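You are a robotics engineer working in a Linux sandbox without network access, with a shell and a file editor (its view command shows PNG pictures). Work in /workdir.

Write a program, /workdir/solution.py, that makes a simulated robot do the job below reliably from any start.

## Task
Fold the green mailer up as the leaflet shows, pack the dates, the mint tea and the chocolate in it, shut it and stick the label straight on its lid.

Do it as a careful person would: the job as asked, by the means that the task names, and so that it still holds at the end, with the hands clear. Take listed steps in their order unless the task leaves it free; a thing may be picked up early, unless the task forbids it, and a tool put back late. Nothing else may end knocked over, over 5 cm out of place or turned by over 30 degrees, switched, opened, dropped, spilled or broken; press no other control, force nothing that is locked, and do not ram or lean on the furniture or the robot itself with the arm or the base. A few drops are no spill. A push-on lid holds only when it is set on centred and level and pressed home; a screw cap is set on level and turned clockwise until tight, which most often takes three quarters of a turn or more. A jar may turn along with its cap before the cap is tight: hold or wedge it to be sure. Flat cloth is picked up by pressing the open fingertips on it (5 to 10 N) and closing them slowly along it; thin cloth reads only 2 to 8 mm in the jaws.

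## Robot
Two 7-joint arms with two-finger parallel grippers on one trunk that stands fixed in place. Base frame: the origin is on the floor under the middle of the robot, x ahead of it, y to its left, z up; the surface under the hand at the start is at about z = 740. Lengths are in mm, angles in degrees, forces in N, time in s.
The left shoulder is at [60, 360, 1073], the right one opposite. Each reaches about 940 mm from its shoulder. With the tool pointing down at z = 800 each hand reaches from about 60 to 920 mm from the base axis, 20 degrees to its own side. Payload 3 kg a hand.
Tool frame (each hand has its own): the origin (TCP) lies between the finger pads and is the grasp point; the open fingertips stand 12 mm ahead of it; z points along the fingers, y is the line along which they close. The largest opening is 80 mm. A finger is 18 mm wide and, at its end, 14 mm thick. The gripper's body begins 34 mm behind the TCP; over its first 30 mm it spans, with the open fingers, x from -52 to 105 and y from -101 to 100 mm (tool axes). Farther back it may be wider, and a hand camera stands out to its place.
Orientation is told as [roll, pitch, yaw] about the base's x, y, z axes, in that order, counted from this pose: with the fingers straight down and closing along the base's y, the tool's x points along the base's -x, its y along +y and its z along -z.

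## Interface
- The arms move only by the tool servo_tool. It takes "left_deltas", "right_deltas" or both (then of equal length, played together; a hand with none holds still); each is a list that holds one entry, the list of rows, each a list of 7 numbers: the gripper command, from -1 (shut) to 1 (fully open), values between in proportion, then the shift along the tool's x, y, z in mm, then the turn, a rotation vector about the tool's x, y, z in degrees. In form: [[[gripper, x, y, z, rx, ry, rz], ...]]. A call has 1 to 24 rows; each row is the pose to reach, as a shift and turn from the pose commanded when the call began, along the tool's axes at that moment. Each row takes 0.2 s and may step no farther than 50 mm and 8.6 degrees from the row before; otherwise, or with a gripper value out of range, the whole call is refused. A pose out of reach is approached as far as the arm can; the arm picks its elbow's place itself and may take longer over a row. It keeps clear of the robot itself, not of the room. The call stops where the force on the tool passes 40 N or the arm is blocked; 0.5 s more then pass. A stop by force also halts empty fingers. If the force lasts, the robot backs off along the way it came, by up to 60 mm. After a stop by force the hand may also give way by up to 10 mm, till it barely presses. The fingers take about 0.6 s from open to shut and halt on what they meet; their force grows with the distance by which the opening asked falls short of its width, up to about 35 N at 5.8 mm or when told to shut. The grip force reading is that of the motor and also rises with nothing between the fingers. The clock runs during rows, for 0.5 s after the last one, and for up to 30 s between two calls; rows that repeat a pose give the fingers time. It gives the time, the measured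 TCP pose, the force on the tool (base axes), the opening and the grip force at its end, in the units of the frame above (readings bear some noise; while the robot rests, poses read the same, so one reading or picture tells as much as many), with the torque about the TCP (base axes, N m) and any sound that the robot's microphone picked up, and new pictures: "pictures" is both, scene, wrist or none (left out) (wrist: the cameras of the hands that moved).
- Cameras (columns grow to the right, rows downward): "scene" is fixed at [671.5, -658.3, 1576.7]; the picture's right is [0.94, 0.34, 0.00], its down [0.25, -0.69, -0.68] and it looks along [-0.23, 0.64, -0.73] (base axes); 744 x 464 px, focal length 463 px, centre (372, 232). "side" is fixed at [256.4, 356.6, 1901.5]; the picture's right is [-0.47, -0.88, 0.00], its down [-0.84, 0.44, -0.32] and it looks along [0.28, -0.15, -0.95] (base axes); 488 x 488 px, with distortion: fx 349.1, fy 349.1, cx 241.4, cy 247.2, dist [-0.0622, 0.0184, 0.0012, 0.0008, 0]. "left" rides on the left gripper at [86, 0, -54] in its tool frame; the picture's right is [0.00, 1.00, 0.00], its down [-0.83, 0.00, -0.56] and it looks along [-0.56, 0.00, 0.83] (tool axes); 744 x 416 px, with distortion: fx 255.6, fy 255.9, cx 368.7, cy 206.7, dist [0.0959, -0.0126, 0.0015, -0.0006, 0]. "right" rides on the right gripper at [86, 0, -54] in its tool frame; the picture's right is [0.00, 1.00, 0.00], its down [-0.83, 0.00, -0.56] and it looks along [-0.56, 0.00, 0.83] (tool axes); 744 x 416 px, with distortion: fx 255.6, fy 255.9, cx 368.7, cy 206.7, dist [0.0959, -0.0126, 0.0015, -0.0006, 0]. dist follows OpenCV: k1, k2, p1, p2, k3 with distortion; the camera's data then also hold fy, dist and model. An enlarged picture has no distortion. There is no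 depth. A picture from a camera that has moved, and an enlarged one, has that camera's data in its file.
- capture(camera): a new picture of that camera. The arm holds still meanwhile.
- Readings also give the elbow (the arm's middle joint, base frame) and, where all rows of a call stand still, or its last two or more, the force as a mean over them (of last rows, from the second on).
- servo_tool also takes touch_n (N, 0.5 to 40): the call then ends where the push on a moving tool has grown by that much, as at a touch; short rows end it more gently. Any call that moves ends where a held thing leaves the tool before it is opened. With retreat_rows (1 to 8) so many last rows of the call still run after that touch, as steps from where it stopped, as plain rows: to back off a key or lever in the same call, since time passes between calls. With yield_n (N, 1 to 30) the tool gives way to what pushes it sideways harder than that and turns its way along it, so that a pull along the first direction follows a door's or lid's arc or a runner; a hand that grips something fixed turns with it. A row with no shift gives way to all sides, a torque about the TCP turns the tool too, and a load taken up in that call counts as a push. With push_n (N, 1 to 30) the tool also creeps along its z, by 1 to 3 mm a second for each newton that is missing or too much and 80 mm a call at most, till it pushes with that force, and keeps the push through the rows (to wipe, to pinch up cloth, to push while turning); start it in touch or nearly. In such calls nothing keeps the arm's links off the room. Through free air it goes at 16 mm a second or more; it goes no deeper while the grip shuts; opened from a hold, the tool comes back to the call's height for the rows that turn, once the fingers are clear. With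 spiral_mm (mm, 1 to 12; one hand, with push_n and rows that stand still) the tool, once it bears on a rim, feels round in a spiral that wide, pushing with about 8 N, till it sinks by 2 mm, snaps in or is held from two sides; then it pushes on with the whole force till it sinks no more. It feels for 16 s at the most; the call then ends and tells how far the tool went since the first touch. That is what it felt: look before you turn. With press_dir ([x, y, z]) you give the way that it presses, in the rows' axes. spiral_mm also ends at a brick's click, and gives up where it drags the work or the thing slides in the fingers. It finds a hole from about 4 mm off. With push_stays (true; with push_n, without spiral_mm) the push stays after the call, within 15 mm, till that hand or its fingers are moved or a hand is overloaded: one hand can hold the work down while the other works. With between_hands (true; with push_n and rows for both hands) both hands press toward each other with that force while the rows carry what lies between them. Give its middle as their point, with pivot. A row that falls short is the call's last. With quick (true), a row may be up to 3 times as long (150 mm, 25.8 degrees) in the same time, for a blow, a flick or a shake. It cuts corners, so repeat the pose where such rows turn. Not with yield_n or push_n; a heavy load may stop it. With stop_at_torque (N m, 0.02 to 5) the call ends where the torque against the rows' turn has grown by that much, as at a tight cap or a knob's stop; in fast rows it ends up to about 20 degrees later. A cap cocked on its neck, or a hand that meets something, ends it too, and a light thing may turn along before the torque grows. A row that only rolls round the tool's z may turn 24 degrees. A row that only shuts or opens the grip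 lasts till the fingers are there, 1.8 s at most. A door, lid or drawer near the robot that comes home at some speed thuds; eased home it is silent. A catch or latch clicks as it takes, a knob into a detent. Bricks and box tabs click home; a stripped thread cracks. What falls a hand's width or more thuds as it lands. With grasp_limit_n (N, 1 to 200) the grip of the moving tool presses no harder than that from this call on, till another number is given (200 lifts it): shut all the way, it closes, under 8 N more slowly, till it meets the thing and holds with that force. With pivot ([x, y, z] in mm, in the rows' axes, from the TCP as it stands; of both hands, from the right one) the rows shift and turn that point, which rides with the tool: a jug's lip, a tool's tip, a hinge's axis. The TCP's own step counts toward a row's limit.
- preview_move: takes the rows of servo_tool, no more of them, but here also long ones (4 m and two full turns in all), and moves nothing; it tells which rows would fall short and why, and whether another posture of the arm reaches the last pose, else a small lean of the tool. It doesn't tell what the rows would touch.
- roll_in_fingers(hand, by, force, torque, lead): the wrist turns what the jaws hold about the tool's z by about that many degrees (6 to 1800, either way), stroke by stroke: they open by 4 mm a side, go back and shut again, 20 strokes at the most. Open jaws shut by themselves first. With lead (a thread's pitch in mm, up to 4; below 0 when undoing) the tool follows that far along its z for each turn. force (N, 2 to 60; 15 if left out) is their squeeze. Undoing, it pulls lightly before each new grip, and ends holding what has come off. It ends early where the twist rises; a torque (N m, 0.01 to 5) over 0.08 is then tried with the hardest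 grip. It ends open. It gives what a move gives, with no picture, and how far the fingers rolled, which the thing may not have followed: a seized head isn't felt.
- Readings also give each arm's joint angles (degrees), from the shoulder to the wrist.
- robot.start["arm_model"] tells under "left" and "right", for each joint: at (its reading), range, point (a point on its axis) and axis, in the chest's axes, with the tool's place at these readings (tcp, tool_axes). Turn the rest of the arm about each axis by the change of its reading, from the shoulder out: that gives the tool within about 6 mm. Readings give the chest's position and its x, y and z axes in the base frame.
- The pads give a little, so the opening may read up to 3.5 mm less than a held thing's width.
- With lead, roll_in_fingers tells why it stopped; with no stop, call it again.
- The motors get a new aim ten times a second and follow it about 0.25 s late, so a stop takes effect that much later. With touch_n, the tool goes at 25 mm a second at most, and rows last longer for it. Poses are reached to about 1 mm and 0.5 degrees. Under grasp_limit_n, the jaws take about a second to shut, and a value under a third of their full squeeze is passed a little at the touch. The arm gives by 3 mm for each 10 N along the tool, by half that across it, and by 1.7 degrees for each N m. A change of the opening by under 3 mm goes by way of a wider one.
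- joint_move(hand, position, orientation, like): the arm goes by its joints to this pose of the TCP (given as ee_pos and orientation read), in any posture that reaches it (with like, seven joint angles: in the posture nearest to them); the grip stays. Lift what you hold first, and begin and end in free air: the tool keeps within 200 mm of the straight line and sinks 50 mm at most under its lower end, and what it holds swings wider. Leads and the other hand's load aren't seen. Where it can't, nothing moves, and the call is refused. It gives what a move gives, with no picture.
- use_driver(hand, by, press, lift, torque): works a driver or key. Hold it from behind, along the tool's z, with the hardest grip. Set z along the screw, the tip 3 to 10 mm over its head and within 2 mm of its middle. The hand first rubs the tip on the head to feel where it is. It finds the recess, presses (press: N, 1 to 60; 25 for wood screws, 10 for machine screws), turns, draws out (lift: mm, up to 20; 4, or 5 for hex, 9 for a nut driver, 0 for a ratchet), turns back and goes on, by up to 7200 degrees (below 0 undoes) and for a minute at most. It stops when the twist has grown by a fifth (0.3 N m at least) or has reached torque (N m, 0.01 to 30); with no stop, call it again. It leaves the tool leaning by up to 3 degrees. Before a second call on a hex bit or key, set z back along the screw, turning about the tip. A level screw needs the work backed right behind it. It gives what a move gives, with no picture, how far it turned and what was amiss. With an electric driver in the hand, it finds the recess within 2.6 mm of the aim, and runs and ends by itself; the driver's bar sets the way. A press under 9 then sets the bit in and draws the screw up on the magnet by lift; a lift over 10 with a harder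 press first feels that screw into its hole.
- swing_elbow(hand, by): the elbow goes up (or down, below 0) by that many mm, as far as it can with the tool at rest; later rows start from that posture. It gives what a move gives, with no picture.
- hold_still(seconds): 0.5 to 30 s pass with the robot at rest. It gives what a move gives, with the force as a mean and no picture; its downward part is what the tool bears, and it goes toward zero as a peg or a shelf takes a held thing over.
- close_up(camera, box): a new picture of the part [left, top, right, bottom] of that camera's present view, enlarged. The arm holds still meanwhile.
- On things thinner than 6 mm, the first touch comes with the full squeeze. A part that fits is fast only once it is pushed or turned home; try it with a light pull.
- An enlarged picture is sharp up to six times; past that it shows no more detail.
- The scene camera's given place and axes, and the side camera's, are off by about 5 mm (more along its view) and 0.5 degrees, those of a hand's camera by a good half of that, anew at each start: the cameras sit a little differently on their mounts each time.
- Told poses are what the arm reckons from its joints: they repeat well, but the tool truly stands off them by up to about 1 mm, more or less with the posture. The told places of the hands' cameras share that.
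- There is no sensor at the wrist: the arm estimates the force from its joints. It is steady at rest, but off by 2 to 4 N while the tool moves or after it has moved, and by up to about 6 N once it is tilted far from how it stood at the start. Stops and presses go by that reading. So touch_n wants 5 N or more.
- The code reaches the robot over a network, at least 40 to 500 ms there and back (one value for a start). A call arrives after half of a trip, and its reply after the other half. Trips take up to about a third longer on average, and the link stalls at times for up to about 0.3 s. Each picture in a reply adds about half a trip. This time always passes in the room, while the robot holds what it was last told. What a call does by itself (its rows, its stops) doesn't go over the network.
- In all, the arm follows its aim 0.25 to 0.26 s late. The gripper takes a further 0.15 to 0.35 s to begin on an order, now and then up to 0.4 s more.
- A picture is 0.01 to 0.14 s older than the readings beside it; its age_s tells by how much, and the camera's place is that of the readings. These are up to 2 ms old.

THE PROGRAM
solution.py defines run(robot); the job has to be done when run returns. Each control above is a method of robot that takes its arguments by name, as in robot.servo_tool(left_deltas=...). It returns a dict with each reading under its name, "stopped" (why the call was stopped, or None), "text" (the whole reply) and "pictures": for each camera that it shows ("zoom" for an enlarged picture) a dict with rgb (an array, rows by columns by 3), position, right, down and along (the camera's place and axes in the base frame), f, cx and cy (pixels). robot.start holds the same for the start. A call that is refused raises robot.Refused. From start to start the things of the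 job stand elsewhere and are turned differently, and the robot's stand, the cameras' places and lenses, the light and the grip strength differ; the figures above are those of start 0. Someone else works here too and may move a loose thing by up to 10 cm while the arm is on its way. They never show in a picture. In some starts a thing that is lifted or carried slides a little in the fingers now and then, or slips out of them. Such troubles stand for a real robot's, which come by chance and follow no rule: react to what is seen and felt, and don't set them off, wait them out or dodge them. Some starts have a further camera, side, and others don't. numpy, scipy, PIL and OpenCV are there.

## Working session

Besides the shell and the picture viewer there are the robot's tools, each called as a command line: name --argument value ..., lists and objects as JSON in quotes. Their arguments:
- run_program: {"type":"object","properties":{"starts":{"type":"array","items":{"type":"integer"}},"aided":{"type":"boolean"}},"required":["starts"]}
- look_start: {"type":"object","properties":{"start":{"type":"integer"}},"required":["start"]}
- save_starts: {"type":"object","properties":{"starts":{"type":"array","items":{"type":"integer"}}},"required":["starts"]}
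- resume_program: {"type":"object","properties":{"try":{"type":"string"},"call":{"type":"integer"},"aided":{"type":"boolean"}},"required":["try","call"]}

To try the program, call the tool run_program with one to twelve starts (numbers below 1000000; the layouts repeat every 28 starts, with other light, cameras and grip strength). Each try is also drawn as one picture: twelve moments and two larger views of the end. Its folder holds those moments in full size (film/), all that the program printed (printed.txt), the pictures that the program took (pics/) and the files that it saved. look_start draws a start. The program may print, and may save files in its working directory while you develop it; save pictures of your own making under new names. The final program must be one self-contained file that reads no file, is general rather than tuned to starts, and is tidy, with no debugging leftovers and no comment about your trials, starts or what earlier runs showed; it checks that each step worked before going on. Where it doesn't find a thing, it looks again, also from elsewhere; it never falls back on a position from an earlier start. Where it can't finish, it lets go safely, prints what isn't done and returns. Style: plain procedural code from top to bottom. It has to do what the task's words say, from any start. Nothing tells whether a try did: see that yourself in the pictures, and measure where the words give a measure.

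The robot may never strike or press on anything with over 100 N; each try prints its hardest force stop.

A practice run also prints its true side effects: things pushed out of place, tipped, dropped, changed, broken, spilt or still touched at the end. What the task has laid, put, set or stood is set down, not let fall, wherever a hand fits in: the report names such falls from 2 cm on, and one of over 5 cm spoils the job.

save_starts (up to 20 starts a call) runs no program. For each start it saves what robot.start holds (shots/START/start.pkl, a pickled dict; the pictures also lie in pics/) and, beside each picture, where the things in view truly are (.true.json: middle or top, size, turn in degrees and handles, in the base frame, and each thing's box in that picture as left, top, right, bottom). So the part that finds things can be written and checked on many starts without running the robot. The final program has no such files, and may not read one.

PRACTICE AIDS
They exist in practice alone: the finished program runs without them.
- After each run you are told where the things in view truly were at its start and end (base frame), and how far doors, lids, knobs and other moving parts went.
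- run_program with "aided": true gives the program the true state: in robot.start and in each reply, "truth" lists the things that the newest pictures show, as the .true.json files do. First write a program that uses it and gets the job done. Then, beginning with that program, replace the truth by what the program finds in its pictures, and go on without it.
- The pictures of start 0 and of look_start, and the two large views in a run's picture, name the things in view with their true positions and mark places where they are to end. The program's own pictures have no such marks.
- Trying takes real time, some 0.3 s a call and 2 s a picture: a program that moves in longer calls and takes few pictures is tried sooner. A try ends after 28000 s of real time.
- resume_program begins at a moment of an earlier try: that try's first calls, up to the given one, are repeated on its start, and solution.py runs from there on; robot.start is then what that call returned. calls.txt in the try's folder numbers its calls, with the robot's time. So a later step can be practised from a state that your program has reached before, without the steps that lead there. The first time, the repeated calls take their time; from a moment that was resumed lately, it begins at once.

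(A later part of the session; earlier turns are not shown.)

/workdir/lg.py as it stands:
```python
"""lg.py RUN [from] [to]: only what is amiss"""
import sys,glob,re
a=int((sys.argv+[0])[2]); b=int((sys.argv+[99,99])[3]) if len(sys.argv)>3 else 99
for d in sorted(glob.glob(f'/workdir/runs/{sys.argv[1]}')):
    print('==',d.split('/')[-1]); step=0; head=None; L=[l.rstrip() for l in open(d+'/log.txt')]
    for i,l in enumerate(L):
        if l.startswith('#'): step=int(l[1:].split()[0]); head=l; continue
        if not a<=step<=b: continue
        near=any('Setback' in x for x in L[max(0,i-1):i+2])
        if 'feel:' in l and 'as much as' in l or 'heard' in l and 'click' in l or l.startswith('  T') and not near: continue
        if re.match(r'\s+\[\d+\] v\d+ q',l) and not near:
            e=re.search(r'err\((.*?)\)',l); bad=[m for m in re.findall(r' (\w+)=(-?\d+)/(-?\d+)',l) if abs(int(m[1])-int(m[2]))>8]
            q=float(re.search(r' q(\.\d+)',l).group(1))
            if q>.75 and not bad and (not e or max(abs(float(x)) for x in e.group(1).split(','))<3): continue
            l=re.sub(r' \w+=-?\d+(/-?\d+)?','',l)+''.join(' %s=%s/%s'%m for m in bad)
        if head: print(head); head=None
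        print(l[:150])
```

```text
truly, parts that move: green mailer right lid wing turns from 90 (shut) to 0 (open) degrees: 0 at the start, -0.1 to 161.1 on the way, 93.9 at the end; green mailer right back ear turns from 90 (shut) to 0 (open) degrees: 0 at the start, -27.8 to 151.3 on the way, 89.5 at the end; green mailer right outer wall turns from 90 (shut) to 0 (open) degrees: -0 at the start, -0 to 90.3 on the way, 89.6 at the end; green mailer right wall top turns from 90 (shut) to 0 (open) degrees: 0 at the start, -0.1 to 92.8 on the way, 88 at the end; green mailer lid turns from 90 (shut) to 0 (open) degrees: -0 at the start, -92.3 to 91.9 on the way, 91.8 at the end; green mailer right inner wall turns from 90 (shut) to 0 (open) degrees: 0 at the start, 0 to 110.8 on the way, 91.4 at the end; green mailer back wall turns from 90 (shut) to 0 (open) degrees: -0 at the start, -0 to 148.2 on the way, 90.8 at the end; green mailer tuck flap turns from 90 (shut) to 0 (open) degrees: -0 at the start, -0 to 98.8 on the way, 87.6 at the end

start 56009: the program ran to its end; ended at 1061 s after 475 calls; force stops 1, the hardest at 40 N; side effects: none; picture: runs/077_start56009/film.png
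truly, at the start (base frame, mm): green mailer middle [439.0, -92.0, 741.0], turned -70.0 degrees; dates middle [527.0, 271.0, 757.0], turned 161.0 degrees; green mailer inside top [443.0, -91.0, 743.0], turned -70.0 degrees; mint tea middle [554.0, 352.0, 757.0], turned 161.0 degrees; chocolate middle [581.0, 433.0, 757.0], turned 161.0 degrees; label middle [450.0, -420.0, 815.0], turned -84.0 degrees; green mailer right lid wing middle [643.0, -146.0, 741.0], turned to 0.0 degrees (shut 90.0, open 0.0); green mailer right back ear middle [562.0, -179.0, 741.0], turned to 0.0 degrees (shut 90.0, open 0.0); beige work board middle [554.0, 352.0, 744.0], turned 161.0 degrees; green mailer lid middle [604.0, -34.0, 741.0], turned to -0.0 degrees (shut 90.0, open 0.0); green mailer back wall middle [522.0, -63.0, 741.0], turned to -0.0 degrees (shut 90.0, open 0.0); green mailer right outer wall middle [486.0, -224.0, 741.0], turned to -0.0 degrees (shut 90.0, open 0.0); leaflet middle [796.0, 314.0, 873.0], turned -91.0 degrees; green mailer right wall top middle [500.0, -262.0, 741.0], turned to 0.0 degrees (shut 90.0, open 0.0); green mailer tuck flap middle [682.0, -6.0, 741.0], turned to -0.0 degrees (shut 90.0, open 0.0); green mailer right inner wall middle [513.0, -298.0, 741.0], turned to 0.0 degrees (shut 90.0, open 0.0)
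truly, at the end (base frame, mm): green mailer middle [431.0, -52.0, 741.0], turned -91.0 degrees; dates middle [436.0, -48.0, 751.0], turned 89.0 degrees; green mailer inside top [435.0, -52.0, 743.0], turned -91.0 degrees; mint tea middle [437.0, -51.0, 767.0], turned 89.0 degrees; chocolate middle [435.0, -52.0, 783.0], turned 89.0 degrees; label middle [434.0, -66.0, 814.0], turned -94.0 degrees; green mailer left wall top middle [433.0, 49.0, 815.0], turned to 86.4 degrees (shut 90.0, open 0.0); green mailer left outer wall middle [433.0, 52.0, 778.0], turned to 89.6 degrees (shut 90.0, open 0.0); green mailer left front ear middle [400.0, 49.0, 779.0], turned to 89.4 degrees (shut 90.0, open 0.0); green mailer left inner wall middle [433.0, 45.0, 779.0], turned to 93.0 degrees (shut 90.0, open 0.0); green mailer left lid wing middle [439.0, 38.0, 786.0], turned to 95.6 degrees (shut 90.0, open 0.0); label feeder middle [497.0, -415.0, 777.0], turned -84.0 degrees; green mailer left back ear middle [463.0, 48.0, 777.0], turned to 89.4 degrees (shut 90.0, open 0.0); green mailer right wall top middle [430.0, -152.0, 815.0], turned to 88.1 degrees (shut 90.0, open 0.0); green mailer lid middle [435.0, -52.0, 812.0], turned to 94.5 degrees (shut 90.0, open 0.0); green mailer right outer wall middle [430.0, -155.0, 778.0], turned to 89.6 degrees (shut 90.0, open 0.0)
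truly, parts that move: green mailer right lid wing turns from 90 (shut) to 0 (open) degrees: 0 at the start, 0 to 161.3 on the way, 94.4 at the end; green mailer right back ear turns from 90 (shut) to 0 (open) degrees: 0 at the start, -27.8 to 144.8 on the way, 89.4 at the end; green mailer lid turns from 90 (shut) to 0 (open) degrees: -0 at the start, -92.1 to 94.5 on the way, 94.5 at the end; green mailer back wall turns from 90 (shut) to 0 (open) degrees: -0 at the start, -0 to 148.1 on the way, 88.2 at the end; green mailer right outer wall turns from 90 (shut) to 0 (open) degrees: -0 at the start, -0 to 90.3 on the way, 89.6 at the end; green mailer right wall top turns from 90 (shut) to 0 (open) degrees: 0 at the start, -0.2 to 97.4 on the way, 88.1 at the end; green mailer tuck flap turns from 90 (shut) to 0 (open) degrees: -0 at the start, -0.5 to 98.8 on the way, 84.7 at the end; green mailer right inner wall turns from 90 (shut) to 0 (open) degrees: 0 at the start, -0.2 to 118.6 on the way, 91.3 at the end

start 857234: the program ran to its end; ended at 1149 s after 471 calls; force stops 0; side effects: none; picture: runs/077_start857234/film.png
truly, at the start (base frame, mm): green mailer middle [539.0, -32.0, 741.0], turned -76.0 degrees; dates middle [529.0, 438.0, 757.0], turned 36.0 degrees; green mailer inside top [543.0, -31.0, 743.0], turned -76.0 degrees; mint tea middle [579.0, 369.0, 757.0], turned 36.0 degrees; chocolate middle [629.0, 300.0, 757.0], turned 36.0 degrees; label middle [573.0, -436.0, 815.0], turned -73.0 degrees; green mailer left inner wall middle [485.0, 180.0, 741.0], turned to 0.0 degrees (shut 90.0, open 0.0); green mailer right outer wall middle [574.0, -168.0, 741.0], turned to -0.0 degrees (shut 90.0, open 0.0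); green mailer left wall top middle [494.0, 142.0, 741.0], turned to 0.0 degrees (shut 90.0, open 0.0); green mailer right front ear middle [486.0, -172.0, 741.0], turned to -0.0 degrees (shut 90.0, open 0.0); green mailer right wall top middle [584.0, -206.0, 741.0], turned to 0.0 degrees (shut 90.0, open 0.0); green mailer right back ear middle [653.0, -129.0, 741.0], turned to 0.0 degrees (shut 90.0, open 0.0); green mailer front wall middle [454.0, -54.0, 741.0], turned to -0.0 degrees (shut 90.0, open 0.0); green mailer left outer wall middle [504.0, 104.0, 741.0], turned to -0.0 degrees (shut 90.0, open 0.0); green mailer back wall middle [624.0, -10.0, 741.0], turned to -0.0 degrees (shut 90.0, open 0.0); green mailer right inner wall middle [593.0, -244.0, 741.0], turned to 0.0 degrees (shut 90.0, open 0.0)
truly, at the end (base frame, mm): green mailer middle [541.0, -42.0, 741.0], turned -92.0 degrees; dates middle [547.0, -39.0, 751.0], turned -93.0 degrees; green mailer inside top [545.0, -43.0, 743.0], turned -92.0 degrees; mint tea middle [546.0, -48.0, 767.0], turned -91.0 degrees; chocolate middle [547.0, -42.0, 783.0], turned -92.0 degrees; label middle [550.0, -59.0, 814.0], turned -95.0 degrees; green mailer left wall top middle [545.0, 58.0, 815.0], turned to 86.1 degrees (shut 90.0, open 0.0); green mailer left outer wall middle [545.0, 61.0, 778.0], turned to 89.6 degrees (shut 90.0, open 0.0); green mailer left front ear middle [512.0, 59.0, 779.0], turned to 89.4 degrees (shut 90.0, open 0.0); green mailer left inner wall middle [545.0, 54.0, 779.0], turned to 93.3 degrees (shut 90.0, open 0.0); green mailer left lid wing middle [556.0, 46.0, 785.0], turned to 95.5 degrees (shut 90.0, open 0.0); green mailer left back ear middle [578.0, 56.0, 779.0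], turned to 89.4 degrees (shut 90.0, open 0.0); label feeder middle [619.0, -422.0, 777.0], turned -73.0 degrees; green mailer right wall top middle [536.0, -143.0, 815.0], turned to 86.4 degrees (shut 90.0, open 0.0); green mailer lid middle [550.0, -43.0, 812.0], turned to 98.9 degrees (shut 90.0, open 0.0); green mailer right outer wall middle [536.0, -146.0, 778.0], turned to 89.6 degrees (shut 90.0, open 0.0)
truly, parts that move: green mailer left inner wall turns from 90 (shut) to 0 (open) degrees: 0 at the start, -0.1 to 110 on the way, 93.3 at the end; green mailer right outer wall turns from 90 (shut) to 0 (open) degrees: -0 at the start, -0 to 90.3 on the way, 89.6 at the end; green mailer left wall top turns from 90 (shut) to 0 (open) degrees: 0 at the start, -0.6 to 90.1 on the way, 86.1 at the end; green mailer right front ear turns from 90 (shut) to 0 (open) degrees: -0 at the start, -16.8 to 149.6 on the way, 89.4 at the end; green mailer right wall top turns from 90 (shut) to 0 (open) degrees: 0 at the start, 0 to 89.9 on the way, 86.4 at the end; green mailer right back ear turns from 90 (shut) to 0 (open) degrees: 0 at the start, -26.8 to 147.9 on the way, 89.4 at the end; green mailer front wall turns from 90 (shut) to 0 (open) degrees: -0 at the start, -0 to 144.1 on the way, 82.8 at the end; green mailer left outer wall turns from 90 (shut) to 0 (open) degrees: -0 at the start, -0 to 90.3 on the way, 89.6 at the end

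start 459806: the program ran to its end; ended at 1142 s after 473 calls; force stops 1, the hardest at 40 N; side effects: none; picture: runs/077_start459806/film.png
truly, at the start (base frame, mm): green mailer middle [475.0, 122.0, 741.0], turned -63.0 degrees; dates middle [484.0, 504.0, 757.0], turned 66.0 degrees; green mailer inside top [479.0, 124.0, 743.0], turned -63.0 degrees; mint tea middle [562.0, 469.0, 757.0], turned 66.0 degrees; chocolate middle [639.0, 434.0, 757.0], turned 66.0 degrees; label middle [528.0, -293.0, 815.0], turned -127.0 degrees; green mailer right back ear middle [608.0, 53.0, 741.0], turned to 0.0 degrees (shut 90.0, open 0.0); green mailer right outer wall middle [539.0, -2.0, 741.0], turned to -0.0 degrees (shut 90.0, open 0.0); green mailer right wall top middle [558.0, -38.0, 741.0], turned to 0.0 degrees (shut 90.0, open 0.0); green mailer right inner wall middle [576.0, -72.0, 741.0], turned to 0.0 degrees (shut 90.0, open 0.0); green mailer right lid wing middle [684.0, 96.0, 741.0], turned to 0.0 degrees (shut 90.0, open 0.0); green mailer right front ear middle [455.0, -27.0, 741.0], turned to -0.0 degrees (shut 90.0, open 0.0); green mailer back wall middle [553.0, 163.0, 741.0], turned to -0.0 degrees (shut 90.0, open 0.0); beige work board middle [562.0, 469.0, 744.0], turned 66.0 degrees; green mailer lid middle [630.0, 202.0, 741.0], turned to -0.0 degrees (shut 90.0, open 0.0); green mailer front wall middle [397.0, 82.0, 741.0], turned to -0.0 degrees (shut 90.0, open 0.0)
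truly, at the end (base frame, mm): green mailer middle [454.0, 135.0, 741.0], turned -96.0 degrees; dates middle [460.0, 141.0, 751.0], turned -96.0 degrees; green mailer inside top [458.0, 135.0, 743.0], turned -96.0 degrees; mint tea middle [459.0, 139.0, 767.0], turned -96.0 degrees; chocolate middle [459.0, 138.0, 783.0], turned -96.0 degrees; label middle [458.0, 119.0, 814.0], turned -97.0 degrees; green mailer left wall top middle [464.0, 235.0, 815.0], turned to 85.3 degrees (shut 90.0, open 0.0); green mailer left outer wall middle [464.0, 238.0, 778.0], turned to 89.6 degrees (shut 90.0, open 0.0); green mailer left front ear middle [432.0, 238.0, 778.0], turned to 89.4 degrees (shut 90.0, open 0.0); green mailer left inner wall middle [463.0, 231.0, 779.0], turned to 94.1 degrees (shut 90.0, open 0.0); green mailer left lid wing middle [474.0, 223.0, 785.0], turned to 95.5 degrees (shut 90.0, open 0.0); green mailer left back ear middle [496.0, 232.0, 779.0], turned to 89.4 degrees (shut 90.0, open 0.0); green mailer right wall top middle [443.0, 36.0, 814.0], turned to 94.1 degrees (shut 90.0, open 0.0); green mailer lid middle [462.0, 135.0, 812.0], turned to 98.2 degrees (shut 90.0, open 0.0); beige work board middle [562.0, 469.0, 744.0], turned 66.0 degrees; green mailer right outer wall middle [443.0, 32.0, 778.0], turned to 89.6 degrees (shut 90.0, open 0.0)
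truly, parts that move: green mailer right back ear turns from 90 (shut) to 0 (open) degrees: 0 at the start, -27.8 to 148.4 on the way, 89.4 at the end; green mailer right outer wall turns from 90 (shut) to 0 (open) degrees: -0 at the start, -0 to 90.4 on the way, 89.6 at the end; green mailer right wall top turns from 90 (shut) to 0 (open) degrees: 0 at the start, 0 to 95 on the way, 94.1 at the end; green mailer right inner wall turns from 90 (shut) to 0 (open) degrees: 0 at the start, 0 to 111.8 on the way, 85.3 at the end; green mailer right lid wing turns from 90 (shut) to 0 (open) degrees: 0 at the start, 0 to 161.2 on the way, 94.5 at the end; green mailer right front ear turns from 90 (shut) to 0 (open) degrees: -0 at the start, -17.3 to 146.7 on the way, 89.4 at the end; green mailer back wall turns from 90 (shut) to 0 (open) degrees: -0 at the start, -0 to 148.2 on the way, 84.4 at the end; green mailer lid turns from 90 (shut) to 0 (open) degrees: -0 at the start, -93.9 to 98.2 on the way, 98.2 at the end

start 97964: the program ran to its end; ended at 1186 s after 506 calls; force stops 0; side effects: none; picture: runs/077_start97964/film.png
truly, at the start (base frame, mm): green mailer middle [592.0, 91.0, 741.0], turned -119.0 degrees; dates middle [620.0, 380.0, 757.0], turned -153.0 degrees; green mailer inside top [595.0, 90.0, 743.0], turned -119.0 degrees; mint tea middle [582.0, 456.0, 757.0], turned -153.0 degrees; chocolate middle [544.0, 532.0, 757.0], turned -153.0 degrees; label middle [625.0, -308.0, 815.0], turned -108.0 degrees; green mailer right outer wall middle [524.0, -31.0, 741.0], turned to -0.0 degrees (shut 90.0, open 0.0); green mailer right back ear middle [608.0, -58.0, 741.0], turned to 0.0 degrees (shut 90.0, open 0.0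); green mailer right wall top middle [505.0, -66.0, 741.0], turned to 0.0 degrees (shut 90.0, open 0.0); green mailer right inner wall middle [486.0, -100.0, 741.0], turned to 0.0 degrees (shut 90.0, open 0.0); green mailer right front ear middle [457.0, 26.0, 741.0], turned to -0.0 degrees (shut 90.0, open 0.0); green mailer back wall middle [669.0, 49.0, 741.0], turned to -0.0 degrees (shut 90.0, open 0.0); green mailer right lid wing middle [686.0, -96.0, 741.0], turned to 0.0 degrees (shut 90.0, open 0.0); green mailer front wall middle [515.0, 134.0, 741.0], turned to -0.0 degrees (shut 90.0, open 0.0); green mailer lid middle [745.0, 7.0, 741.0], turned to -0.0 degrees (shut 90.0, open 0.0); green mailer left back ear middle [727.0, 157.0, 741.0], turned to 0.0 degrees (shut 90.0, open 0.0)
truly, at the end (base frame, mm): green mailer middle [523.0, 28.0, 741.0], turned -90.0 degrees; dates middle [528.0, 31.0, 751.0], turned 90.0 degrees; green mailer inside top [527.0, 28.0, 743.0], turned -90.0 degrees; mint tea middle [527.0, 27.0, 767.0], turned 90.0 degrees; chocolate middle [527.0, 29.0, 783.0], turned 90.0 degrees; label middle [534.0, 13.0, 813.0], turned -92.0 degrees; green mailer left wall top middle [523.0, 128.0, 815.0], turned to 87.0 degrees (shut 90.0, open 0.0); green mailer left outer wall middle [523.0, 131.0, 778.0], turned to 89.6 degrees (shut 90.0, open 0.0); green mailer left front ear middle [490.0, 128.0, 779.0], turned to 89.4 degrees (shut 90.0, open 0.0); green mailer left inner wall middle [523.0, 124.0, 779.0], turned to 92.4 degrees (shut 90.0, open 0.0); green mailer left lid wing middle [536.0, 117.0, 785.0], turned to 95.6 degrees (shut 90.0, open 0.0); green mailer left back ear middle [556.0, 128.0, 779.0], turned to 89.4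 degrees (shut 90.0, open 0.0); label feeder middle [671.0, -323.0, 777.0], turned -108.0 degrees; green mailer right wall top middle [523.0, -73.0, 815.0], turned to 85.9 degrees (shut 90.0, open 0.0); green mailer lid middle [533.0, 28.0, 812.0], turned to 99.3 degrees (shut 90.0, open 0.0); green mailer right outer wall middle [523.0, -76.0, 778.0], turned to 89.6 degrees (shut 90.0, open 0.0)
truly, parts that move: green mailer right outer wall turns from 90 (shut) to 0 (open) degrees: -0 at the start, -0.2 to 90.3 on the way, 89.6 at the end; green mailer right back ear turns from 90 (shut) to 0 (open) degrees: 0 at the start, -27.8 to 143.2 on the way, 89.4 at the end; green mailer right wall top turns from 90 (shut) to 0 (open) degrees: 0 at the start, -0.1 to 95 on the way, 85.9 at the end; green mailer right inner wall turns from 90 (shut) to 0 (open) degrees: 0 at the start, -0.1 to 109.4 on the way, 93.5 at the end; green mailer right front ear turns from 90 (shut) to 0 (open) degrees: -0 at the start, -15.9 to 149.3 on the way, 89.4 at the end; green mailer back wall turns from 90 (shut) to 0 (open) degrees: -0 at the start, -0 to 148.1 on the way, 83.3 at the end; green mailer right lid wing turns from 90 (shut) to 0 (open) degrees: 0 at the start, 0 to 158.9 on the way, 92.9 at the end; green mailer front wall turns from 90 (shut) to 0 (open) degrees: -0 at the start, -0 to 143.7 on the way, 82.9 at the end

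start 290616: the program ran to its end; ended at 1182 s after 529 calls; force stops 0; side effects: none; picture: runs/077_start290616/film.png
truly, at the start (base frame, mm): green mailer middle [580.0, -25.0, 741.0], turned -110.0 degrees; dates middle [539.0, 414.0, 757.0], turned 74.0 degrees; green mailer inside top [584.0, -26.0, 743.0], turned -110.0 degrees; mint tea middle [621.0, 390.0, 757.0], turned 74.0 degrees; chocolate middle [703.0, 367.0, 757.0], turned 74.0 degrees; label middle [573.0, -372.0, 815.0], turned -103.0 degrees; green mailer right back ear middle [619.0, -170.0, 741.0], turned to 0.0 degrees (shut 90.0, open 0.0); green mailer right outer wall middle [532.0, -156.0, 741.0], turned to -0.0 degrees (shut 90.0, open 0.0); green mailer right wall top middle [518.0, -194.0, 741.0], turned to 0.0 degrees (shut 90.0, open 0.0); green mailer right lid wing middle [702.0, -196.0, 741.0], turned to 0.0 degrees (shut 90.0, open 0.0); green mailer right inner wall middle [505.0, -230.0, 741.0], turned to 0.0 degrees (shut 90.0, open 0.0); green mailer back wall middle [663.0, -55.0, 741.0], turned to -0.0 degrees (shut 90.0, open 0.0); green mailer right front ear middle [457.0, -110.0, 741.0], turned to -0.0 degrees (shut 90.0, open 0.0); green mailer lid middle [744.0, -85.0, 741.0], turned to -0.0 degrees (shut 90.0, open 0.0); label feeder middle [620.0, -384.0, 777.0], turned -103.0 degrees; green mailer front wall middle [498.0, 6.0, 741.0], turned to -0.0 degrees (shut 90.0, open 0.0)
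truly, at the end (base frame, mm): green mailer middle [527.0, 27.0, 741.0], turned -90.0 degrees; green mailer inside top [531.0, 27.0, 743.0], turned -90.0 degrees; mint tea middle [531.0, 25.0, 767.0], turned 89.0 degrees; chocolate middle [530.0, 14.0, 783.0], turned 89.0 degrees; label middle [534.0, 10.0, 814.0], turned -92.0 degrees; green mailer left wall top middle [528.0, 127.0, 815.0], turned to 85.4 degrees (shut 90.0, open 0.0); green mailer left outer wall middle [528.0, 131.0, 778.0], turned to 89.6 degrees (shut 90.0, open 0.0); green mailer left front ear middle [494.0, 128.0, 779.0], turned to 89.4 degrees (shut 90.0, open 0.0); green mailer left inner wall middle [528.0, 124.0, 779.0], turned to 94.0 degrees (shut 90.0, open 0.0); green mailer left lid wing middle [536.0, 117.0, 785.0], turned to 94.7 degrees (shut 90.0, open 0.0); green mailer left back ear middle [558.0, 127.0, 778.0], turned to 89.4 degrees (shut 90.0, open 0.0); label feeder middle [620.0, -384.0, 777.0], turned -103.0 degrees; green mailer lid middle [533.0, 27.0, 812.0], turned to 96.3 degrees (shut 90.0, open 0.0); green mailer right wall top middle [526.0, -73.0, 815.0], turned to 86.7 degrees (shut 90.0, open 0.0); green mailer right outer wall middle [526.0, -76.0, 778.0], turned to 89.6 degrees (shut 90.0, open 0.0); green mailer right front ear middle [493.0, -73.0, 779.0], turned to 89.4 degrees (shut 90.0, open 0.0)
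truly, parts that move: green mailer right back ear turns from 90 (shut) to 0 (open) degrees: 0 at the start, -27.8 to 145.5 on the way, 89.4 at the end; green mailer right outer wall turns from 90 (shut) to 0 (open) degrees: -0 at the start, -0 to 90.3 on the way, 89.6 at the end; green mailer right wall top turns from 90 (shut) to 0 (open) degrees: 0 at the start, 0 to 89.6 on the way, 86.7 at the end; green mailer right lid wing turns from 90 (shut) to 0 (open) degrees: 0 at the start, 0 to 159.7 on the way, 93.3 at the end; green mailer right inner wall turns from 90 (shut) to 0 (open) degrees: 0 at the start, 0 to 109.8 on the way, 92.7 at the end; green mailer back wall turns from 90 (shut) to 0 (open) degrees: -0 at the start, -0 to 148.2 on the way, 86.4 at the end; green mailer right front ear turns from 90 (shut) to 0 (open) degrees: -0 at the start, -17.6 to 147.2 on the way, 89.4 at the end; green mailer lid turns from 90 (shut) to 0 (open) degrees: -0 at the start, -93.4 to 96.3 on the way, 96.3 at the end

start 210539: the program ran to its end; ended at 1246 s after 525 calls; force stops 0; side effects: none; picture: runs/077_start210539/film.png
truly, at the start (base frame, mm): green mailer middle [523.0, -4.0, 741.0], turned -116.0 degrees; dates middle [614.0, 397.0, 757.0], turned -113.0 degrees; green mailer inside top [527.0, -6.0, 743.0], turned -116.0 degrees; mint tea middle [535.0, 429.0, 757.0], turned -113.0 degrees; chocolate middle [457.0, 462.0, 757.0], turned -113.0 degrees; label middle [538.0, -263.0, 815.0], turned -115.0 degrees; green mailer right lid wing middle [626.0, -188.0, 741.0], turned to 0.0 degrees (shut 90.0, open 0.0); label feeder middle [581.0, -283.0, 777.0], turned -115.0 degrees; green mailer lid middle [680.0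, -81.0, 741.0], turned to -0.0 degrees (shut 90.0, open 0.0); green mailer right back ear middle [547.0, -153.0, 741.0], turned to 0.0 degrees (shut 90.0, open 0.0); green mailer back wall middle [602.0, -43.0, 741.0], turned to -0.0 degrees (shut 90.0, open 0.0); green mailer tuck flap middle [754.0, -118.0, 741.0], turned to -0.0 degrees (shut 90.0, open 0.0); green mailer right outer wall middle [461.0, -130.0, 741.0], turned to -0.0 degrees (shut 90.0, open 0.0); green mailer left lid wing middle [731.0, 26.0, 741.0], turned to 0.0 degrees (shut 90.0, open 0.0); green mailer right wall top middle [444.0, -166.0, 741.0], turned to 0.0 degrees (shut 90.0, open 0.0); green mailer left back ear middle [655.0, 68.0, 741.0], turned to 0.0 degrees (shut 90.0, open 0.0)
truly, at the end (base frame, mm): green mailer middle [453.0, 60.0, 741.0], turned -89.0 degrees; dates middle [458.0, 67.0, 751.0], turned -90.0 degrees; green mailer inside top [457.0, 60.0, 743.0], turned -89.0 degrees; mint tea middle [458.0, 62.0, 767.0], turned -89.0 degrees; chocolate middle [458.0, 62.0, 783.0], turned 91.0 degrees; label middle [460.0, 43.0, 813.0], turned -91.0 degrees; green mailer left wall top middle [452.0, 160.0, 815.0], turned to 86.4 degrees (shut 90.0, open 0.0); green mailer left outer wall middle [451.0, 163.0, 778.0], turned to 89.6 degrees (shut 90.0, open 0.0); green mailer left front ear middle [419.0, 159.0, 779.0], turned to 89.4 degrees (shut 90.0, open 0.0); green mailer left inner wall middle [452.0, 156.0, 779.0], turned to 93.0 degrees (shut 90.0, open 0.0); green mailer left lid wing middle [463.0, 150.0, 785.0], turned to 93.6 degrees (shut 90.0, open 0.0); green mailer left back ear middle [484.0, 160.0, 779.0], turned to 89.4 degrees (shut 90.0, open 0.0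); label feeder middle [581.0, -283.0, 777.0], turned -115.0 degrees; green mailer right wall top middle [454.0, -41.0, 814.0], turned to 92.4 degrees (shut 90.0, open 0.0); green mailer lid middle [462.0, 60.0, 812.0], turned to 98.8 degrees (shut 90.0, open 0.0); green mailer right outer wall middle [454.0, -44.0, 778.0], turned to 89.6 degrees (shut 90.0, open 0.0)
truly, parts that move: green mailer right lid wing turns from 90 (shut) to 0 (open) degrees: 0 at the start, 0 to 159 on the way, 93.3 at the end; green mailer lid turns from 90 (shut) to 0 (open) degrees: -0 at the start, -93.9 to 98.8 on the way, 98.8 at the end; green mailer right back ear turns from 90 (shut) to 0 (open) degrees: 0 at the start, -27.8 to 146.6 on the way, 89.4 at the end; green mailer back wall turns from 90 (shut) to 0 (open) degrees: -0 at the start, -0 to 148.1 on the way, 83.9 at the end; green mailer tuck flap turns from 90 (shut) to 0 (open) degrees: -0 at the start, -0 to 99.7 on the way, 80 at the end; green mailer right outer wall turns from 90 (shut) to 0 (open) degrees: -0 at the start, -0 to 90.3 on the way, 89.6 at the end; green mailer left lid wing turns from 90 (shut) to 0 (open) degrees: 0 at the start, -4.8 to 161.1 on the way, 93.6 at the end; green mailer right wall top turns from 90 (shut) to 0 (open) degrees: 0 at the start, 0 to 95.1 on the way, 92.4 at the end

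start 685028: the program ran to its end; ended at 1328 s after 569 calls; force stops 0; side effects: none; picture: runs/077_start685028/film.png
truly, at the start (base frame, mm): green mailer middle [606.0, 13.0, 741.0], turned 64.0 degrees; dates middle [530.0, 392.0, 757.0], turned 173.0 degrees; green mailer inside top [603.0, 15.0, 743.0], turned 64.0 degrees; mint tea middle [540.0, 476.0, 757.0], turned 173.0 degrees; chocolate middle [551.0, 561.0, 757.0], turned 173.0 degrees; label middle [431.0, -315.0, 815.0], turned -81.0 degrees; green mailer back wall middle [527.0, 52.0, 741.0], turned to -0.0 degrees (shut 90.0, open 0.0); green mailer left back ear middle [474.0, -59.0, 741.0], turned to 0.0 degrees (shut 90.0, open 0.0); green mailer left outer wall middle [545.0, -113.0, 741.0], turned to -0.0 degrees (shut 90.0, open 0.0); green mailer left wall top middle [527.0, -149.0, 741.0], turned to 0.0 degrees (shut 90.0, open 0.0); green mailer front wall middle [685.0, -26.0, 741.0], turned to 0.0 degrees (shut 90.0, open 0.0); green mailer left front ear middle [630.0, -135.0, 741.0], turned to -0.0 degrees (shut 90.0, open 0.0); green mailer lid middle [449.0, 90.0, 741.0], turned to -0.0 degrees (shut 90.0, open 0.0); green mailer left lid wing middle [398.0, -17.0, 741.0], turned to 0.0 degrees (shut 90.0, open 0.0); green mailer left inner wall middle [510.0, -183.0, 741.0], turned to 0.0 degrees (shut 90.0, open 0.0); beige work board middle [540.0, 476.0, 744.0], turned 173.0 degrees
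truly, at the end (base frame, mm): green mailer middle [432.0, 11.0, 741.0], turned -85.0 degrees; dates middle [434.0, 12.0, 751.0], turned 95.0 degrees; green mailer inside top [436.0, 11.0, 743.0], turned -85.0 degrees; mint tea middle [435.0, 8.0, 767.0], turned 96.0 degrees; chocolate middle [436.0, -1.0, 783.0], turned 95.0 degrees; label middle [440.0, -4.0, 814.0], turned -86.0 degrees; green mailer left wall top middle [423.0, 110.0, 815.0], turned to 85.3 degrees (shut 90.0, open 0.0); label feeder middle [478.0, -308.0, 777.0], turned -81.0 degrees; green mailer left outer wall middle [422.0, 114.0, 778.0], turned to 89.6 degrees (shut 90.0, open 0.0); green mailer left front ear middle [389.0, 107.0, 779.0], turned to 89.4 degrees (shut 90.0, open 0.0); green mailer left inner wall middle [423.0, 107.0, 779.0], turned to 94.2 degrees (shut 90.0, open 0.0); green mailer left lid wing middle [432.0, 100.0, 785.0], turned to 95.5 degrees (shut 90.0, open 0.0); green mailer left back ear middle [453.0, 113.0, 778.0], turned to 89.4 degrees (shut 90.0, open 0.0); green mailer right wall top middle [441.0, -89.0, 815.0], turned to 86.8 degrees (shut 90.0, open 0.0); green mailer lid middle [438.0, 11.0, 812.0], turned to 96.1 degrees (shut 90.0, open 0.0); green mailer right outer wall middle [441.0, -92.0, 778.0], turned to 89.6 degrees (shut 90.0, open 0.0)
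truly, parts that move: green mailer back wall turns from 90 (shut) to 0 (open) degrees: -0 at the start, -0 to 148 on the way, 86.5 at the end; green mailer left back ear turns from 90 (shut) to 0 (open) degrees: 0 at the start, -27.8 to 150.9 on the way, 89.4 at the end; green mailer left outer wall turns from 90 (shut) to 0 (open) degrees: -0 at the start, -0 to 90.4 on the way, 89.6 at the end; green mailer left wall top turns from 90 (shut) to 0 (open) degrees: 0 at the start, -0.6 to 91 on the way, 85.3 at the end; green mailer front wall turns from 90 (shut) to 0 (open) degrees: 0 at the start, 0 to 144.5 on the way, 82.8 at the end; green mailer left front ear turns from 90 (shut) to 0 (open) degrees: -0 at the start, -17.8 to 150.4 on the way, 89.4 at the end; green mailer lid turns from 90 (shut) to 0 (open) degrees: -0 at the start, -93.4 to 96.2 on the way, 96.1 at the end; green mailer left lid wing turns from 90 (shut) to 0 (open) degrees: 0 at the start, -10.5 to 162.6 on the way, 95.5 at the end

start 863530: the program ran to its end; ended at 1251 s after 510 calls; force stops 0; side effects: none; picture: runs/077_start863530/film.png
truly, at the start (base frame, mm): green mailer middle [595.0, 55.0, 741.0], turned -72.0 degrees; dates middle [630.0, 406.0, 757.0], turned -83.0 degrees; green mailer inside top [599.0, 57.0, 743.0], turned -72.0 degrees; mint tea middle [546.0, 396.0, 757.0], turned -83.0 degrees; chocolate middle [461.0, 385.0, 757.0], turned -83.0 degrees; label middle [527.0, -306.0, 815.0], turned -85.0 degrees; green mailer right front ear middle [550.0, -88.0, 741.0], turned to -0.0 degrees (shut 90.0, open 0.0); green mailer right outer wall middle [637.0, -78.0, 741.0], turned to -0.0 degrees (shut 90.0, open 0.0); green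 mailer right wall top middle [649.0, -116.0, 741.0], turned to 0.0 degrees (shut 90.0, open 0.0); green mailer front wall middle [511.0, 29.0, 741.0], turned to -0.0 degrees (shut 90.0, open 0.0); beige work board middle [546.0, 396.0, 744.0], turned -83.0 degrees; green mailer right inner wall middle [661.0, -153.0, 741.0], turned to 0.0 degrees (shut 90.0, open 0.0); label feeder middle [575.0, -302.0, 777.0], turned -85.0 degrees; green mailer left inner wall middle [529.0, 264.0, 741.0], turned to 0.0 degrees (shut 90.0, open 0.0); green mailer right back ear middle [714.0, -36.0, 741.0], turned to 0.0 degrees (shut 90.0, open 0.0); green mailer left wall top middle [541.0, 227.0, 741.0], turned to 0.0 degrees (shut 90.0, open 0.0)
truly, at the end (base frame, mm): green mailer middle [483.0, 24.0, 741.0], turned -90.0 degrees; dates middle [488.0, 27.0, 751.0], turned -90.0 degrees; mint tea middle [489.0, 25.0, 767.0], turned -90.0 degrees; chocolate middle [487.0, 23.0, 783.0], turned -90.0 degrees; label middle [490.0, 9.0, 814.0], turned -90.0 degrees; green mailer left wall top middle [483.0, 125.0, 815.0], turned to 84.2 degrees (shut 90.0, open 0.0); green mailer left outer wall middle [483.0, 128.0, 778.0], turned to 89.6 degrees (shut 90.0, open 0.0); green mailer left front ear middle [450.0, 124.0, 779.0], turned to 89.4 degrees (shut 90.0, open 0.0); green mailer left inner wall middle [483.0, 121.0, 780.0], turned to 95.2 degrees (shut 90.0, open 0.0); green mailer left lid wing middle [493.0, 114.0, 785.0], turned to 95.7 degrees (shut 90.0, open 0.0); green mailer left back ear middle [515.0, 125.0, 778.0], turned to 89.4 degrees (shut 90.0, open 0.0); label feeder middle [575.0, -302.0, 777.0], turned -85.0 degrees; green mailer right wall top middle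 [484.0, -76.0, 815.0], turned to 87.6 degrees (shut 90.0, open 0.0); green mailer lid middle [492.0, 24.0, 812.0], turned to 97.8 degrees (shut 90.0, open 0.0); green mailer right outer wall middle [484.0, -79.0, 778.0], turned to 89.6 degrees (shut 90.0, open 0.0); green mailer right front ear middle [451.0, -76.0, 779.0], turned to 89.4 degrees (shut 90.0, open 0.0)
truly, parts that move: green mailer right front ear turns from 90 (shut) to 0 (open) degrees: -0 at the start, -16.3 to 150.8 on the way, 89.4 at the end; green mailer right outer wall turns from 90 (shut) to 0 (open) degrees: -0 at the start, -0 to 90.3 on the way, 89.6 at the end; green mailer right wall top turns from 90 (shut) to 0 (open) degrees: 0 at the start, 0 to 89.5 on the way, 87.6 at the end; green mailer front wall turns from 90 (shut) to 0 (open) degrees: -0 at the start, -0 to 143.9 on the way, 83 at the end; green mailer right inner wall turns from 90 (shut) to 0 (open) degrees: 0 at the start, 0 to 110 on the way, 91.9 at the end; green mailer left inner wall turns from 90 (shut) to 0 (open) degrees: 0 at the start, -0.1 to 119 on the way, 95.2 at the end; green mailer right back ear turns from 90 (shut) to 0 (open) degrees: 0 at the start, -27.1 to 148.7 on the way, 89.4 at the end; green mailer left wall top turns from 90 (shut) to 0 (open) degrees: 0 at the start, -0.6 to 89.4 on the way, 84.2 at the end

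start 455264: the program ran to its end; ended at 828 s after 396 calls; force stops 1, the hardest at 49 N; side effects: none; picture: runs/077_start455264/film.png
truly, at the start (base frame, mm): green mailer middle [566.0, -14.0, 741.0], turned -96.0 degrees; dates middle [754.0, 376.0, 757.0], turned -1.0 degrees; green mailer inside top [570.0, -15.0, 743.0], turned -96.0 degrees; mint tea middle [753.0, 291.0, 757.0], turned -1.0 degrees; chocolate middle [752.0, 206.0, 757.0], turned -1.0 degrees; label middle [609.0, -348.0, 815.0], turned -120.0 degrees; green mailer left inner wall middle [589.0, 203.0, 741.0], turned to 0.0 degrees (shut 90.0, open 0.0); green mailer left wall top middle [585.0, 165.0, 741.0], turned to 0.0 degrees (shut 90.0, open 0.0); green mailer left outer wall middle [581.0, 125.0, 741.0], turned to -0.0 degrees (shut 90.0, open 0.0); green mailer left front ear middle [493.0, 117.0, 741.0], turned to -0.0 degrees (shut 90.0, open 0.0); beige work board middle [753.0, 291.0, 744.0], turned -1.0 degrees; green mailer right outer wall middle [552.0, -153.0, 741.0], turned to -0.0 degrees (shut 90.0, open 0.0); green mailer left back ear middle [665.0, 99.0, 741.0], turned to 0.0 degrees (shut 90.0, open 0.0); green mailer right front ear middle [467.0, -127.0, 741.0], turned to -0.0 degrees (shut 90.0, open 0.0); green mailer right wall top middle [548.0, -193.0, 741.0], turned to 0.0 degrees (shut 90.0, open 0.0); green mailer right inner wall middle [543.0, -232.0, 741.0], turned to 0.0 degrees (shut 90.0, open 0.0)
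truly, at the end (base frame, mm): green mailer middle [673.0, -172.0, 741.0], turned -94.0 degrees; dates middle [754.0, 376.0, 757.0], turned -1.0 degrees; green mailer inside top [677.0, -173.0, 743.0], turned -94.0 degrees; mint tea middle [753.0, 291.0, 757.0], turned -1.0 degrees; chocolate middle [752.0, 206.0, 757.0], turned -1.0 degrees; label middle [609.0, -348.0, 815.0], turned -120.0 degrees; green mailer left lid wing middle [712.0, -56.0, 859.0], turned to 6.8 degrees (shut 90.0, open 0.0); green mailer right lid wing middle [674.0, -264.0, 851.0], turned to 92.1 degrees (shut 90.0, open 0.0); label feeder middle [651.0, -372.0, 777.0], turned -120.0 degrees; green mailer right wall top middle [665.0, -272.0, 815.0], turned to 84.5 degrees (shut 90.0, open 0.0); green mailer left wall top middle [680.0, -72.0, 814.0], turned to 94.6 degrees (shut 90.0, open 0.0); green mailer right outer wall middle [665.0, -275.0, 778.0], turned to 89.6 degrees (shut 90.0, open 0.0); green mailer left outer wall middle [681.0, -69.0, 778.0], turned to 89.7 degrees (shut 90.0, open 0.0); green mailer right front ear middle [633.0, -270.0, 779.0], turned to 89.4 degrees (shut 90.0, open 0.0); green mailer left front ear middle [648.0, -70.0, 779.0], turned to 89.4 degrees (shut 90.0, open 0.0); green mailer right inner wall middle [665.0, -268.0, 780.0], turned to 94.9 degrees (shut 90.0, open 0.0)
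truly, parts that move: green mailer left inner wall turns from 90 (shut) to 0 (open) degrees: 0 at the start, -0.1 to 111.1 on the way, 84.8 at the end; green mailer left wall top turns from 90 (shut) to 0 (open) degrees: 0 at the start, -0.7 to 94.7 on the way, 94.6 at the end; green mailer left outer wall turns from 90 (shut) to 0 (open) degrees: -0 at the start, -0.1 to 90.3 on the way, 89.7 at the end; green mailer left front ear turns from 90 (shut) to 0 (open) degrees: -0 at the start, -12.1 to 145.3 on the way, 89.4 at the end; green mailer right outer wall turns from 90 (shut) to 0 (open) degrees: -0 at the start, -0 to 90.4 on the way, 89.6 at the end; green mailer left back ear turns from 90 (shut) to 0 (open) degrees: 0 at the start, -27.4 to 149.8 on the way, 89.5 at the end; green mailer right front ear turns from 90 (shut) to 0 (open) degrees: -0 at the start, -12.1 to 150.2 on the way, 89.4 at the end; green mailer right wall top turns from 90 (shut) to 0 (open) degrees: 0 at the start, -0.1 to 90.3 on the way, 84.5 at the end
```

```bash
cd /workdir; ls runs | tail -15; python3 lg.py '077*455264' | grep -v "^  label v\|v7 err\|^#0 " | tail -80
```

```text
076_start47
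076_start52
076_start53
077_start210539
077_start290616
077_start455264
077_start459806
077_start471522
077_start56009
077_start660691
077_start685028
077_start857234
077_start863530
077_start975414
077_start97964
== 077_start455264
#11 [211] t=456 rolling the right wall in
  ![237] ['roll_side_wall:1172', 'park:766', 'raise_elbow:253'] ['right hand OOR: row 1']
#15 [299] t=642 folding the left wing
  [311] v87 q.76(161 L T RW) (593,-181,8)
Setback in folding the left wing: the mailer does not stay put
  [319] v89 q.85(287 T)>.91(333) (591,-183,8)
  ![354] ['fold_wing:1207'] stopped in row 6 (left hand): FORCE at 49 N
Setback in folding the left wing: stopped in row 6 (left hand): FORCE at 49 N
  [362] v101 q.86(261 LW)>.92(303) (504,18,18)
  [366] v103 q.23(-177 B F L T)>.76(187 T LW) (485,-58,9)
  [372] v107 q.41(-60 B F LW LO)>.77(200 T LW) (535,-129,26)
Setback in folding the left wing: the mailer does not stay put
  [380] v109 q.63(94 L T RW)>.70(161 L T LW RW)>.82(271 T) (535,-130,26)
  [384] v111 q.59(55 B LW LO)>.49(-4 B F LW LO) (583,-157,34)
  [387] v113 q.65(108 T LW LO RW)>.62(90 T LW LO RW) (628,-187,20)
  [390] v115 q.78(163 L RW RO) (673,-172,-4)
Setback in folding the left wing: the mailer does not stay put
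Not done: folding the left wing; opening the lid w
END t= 827.5
```

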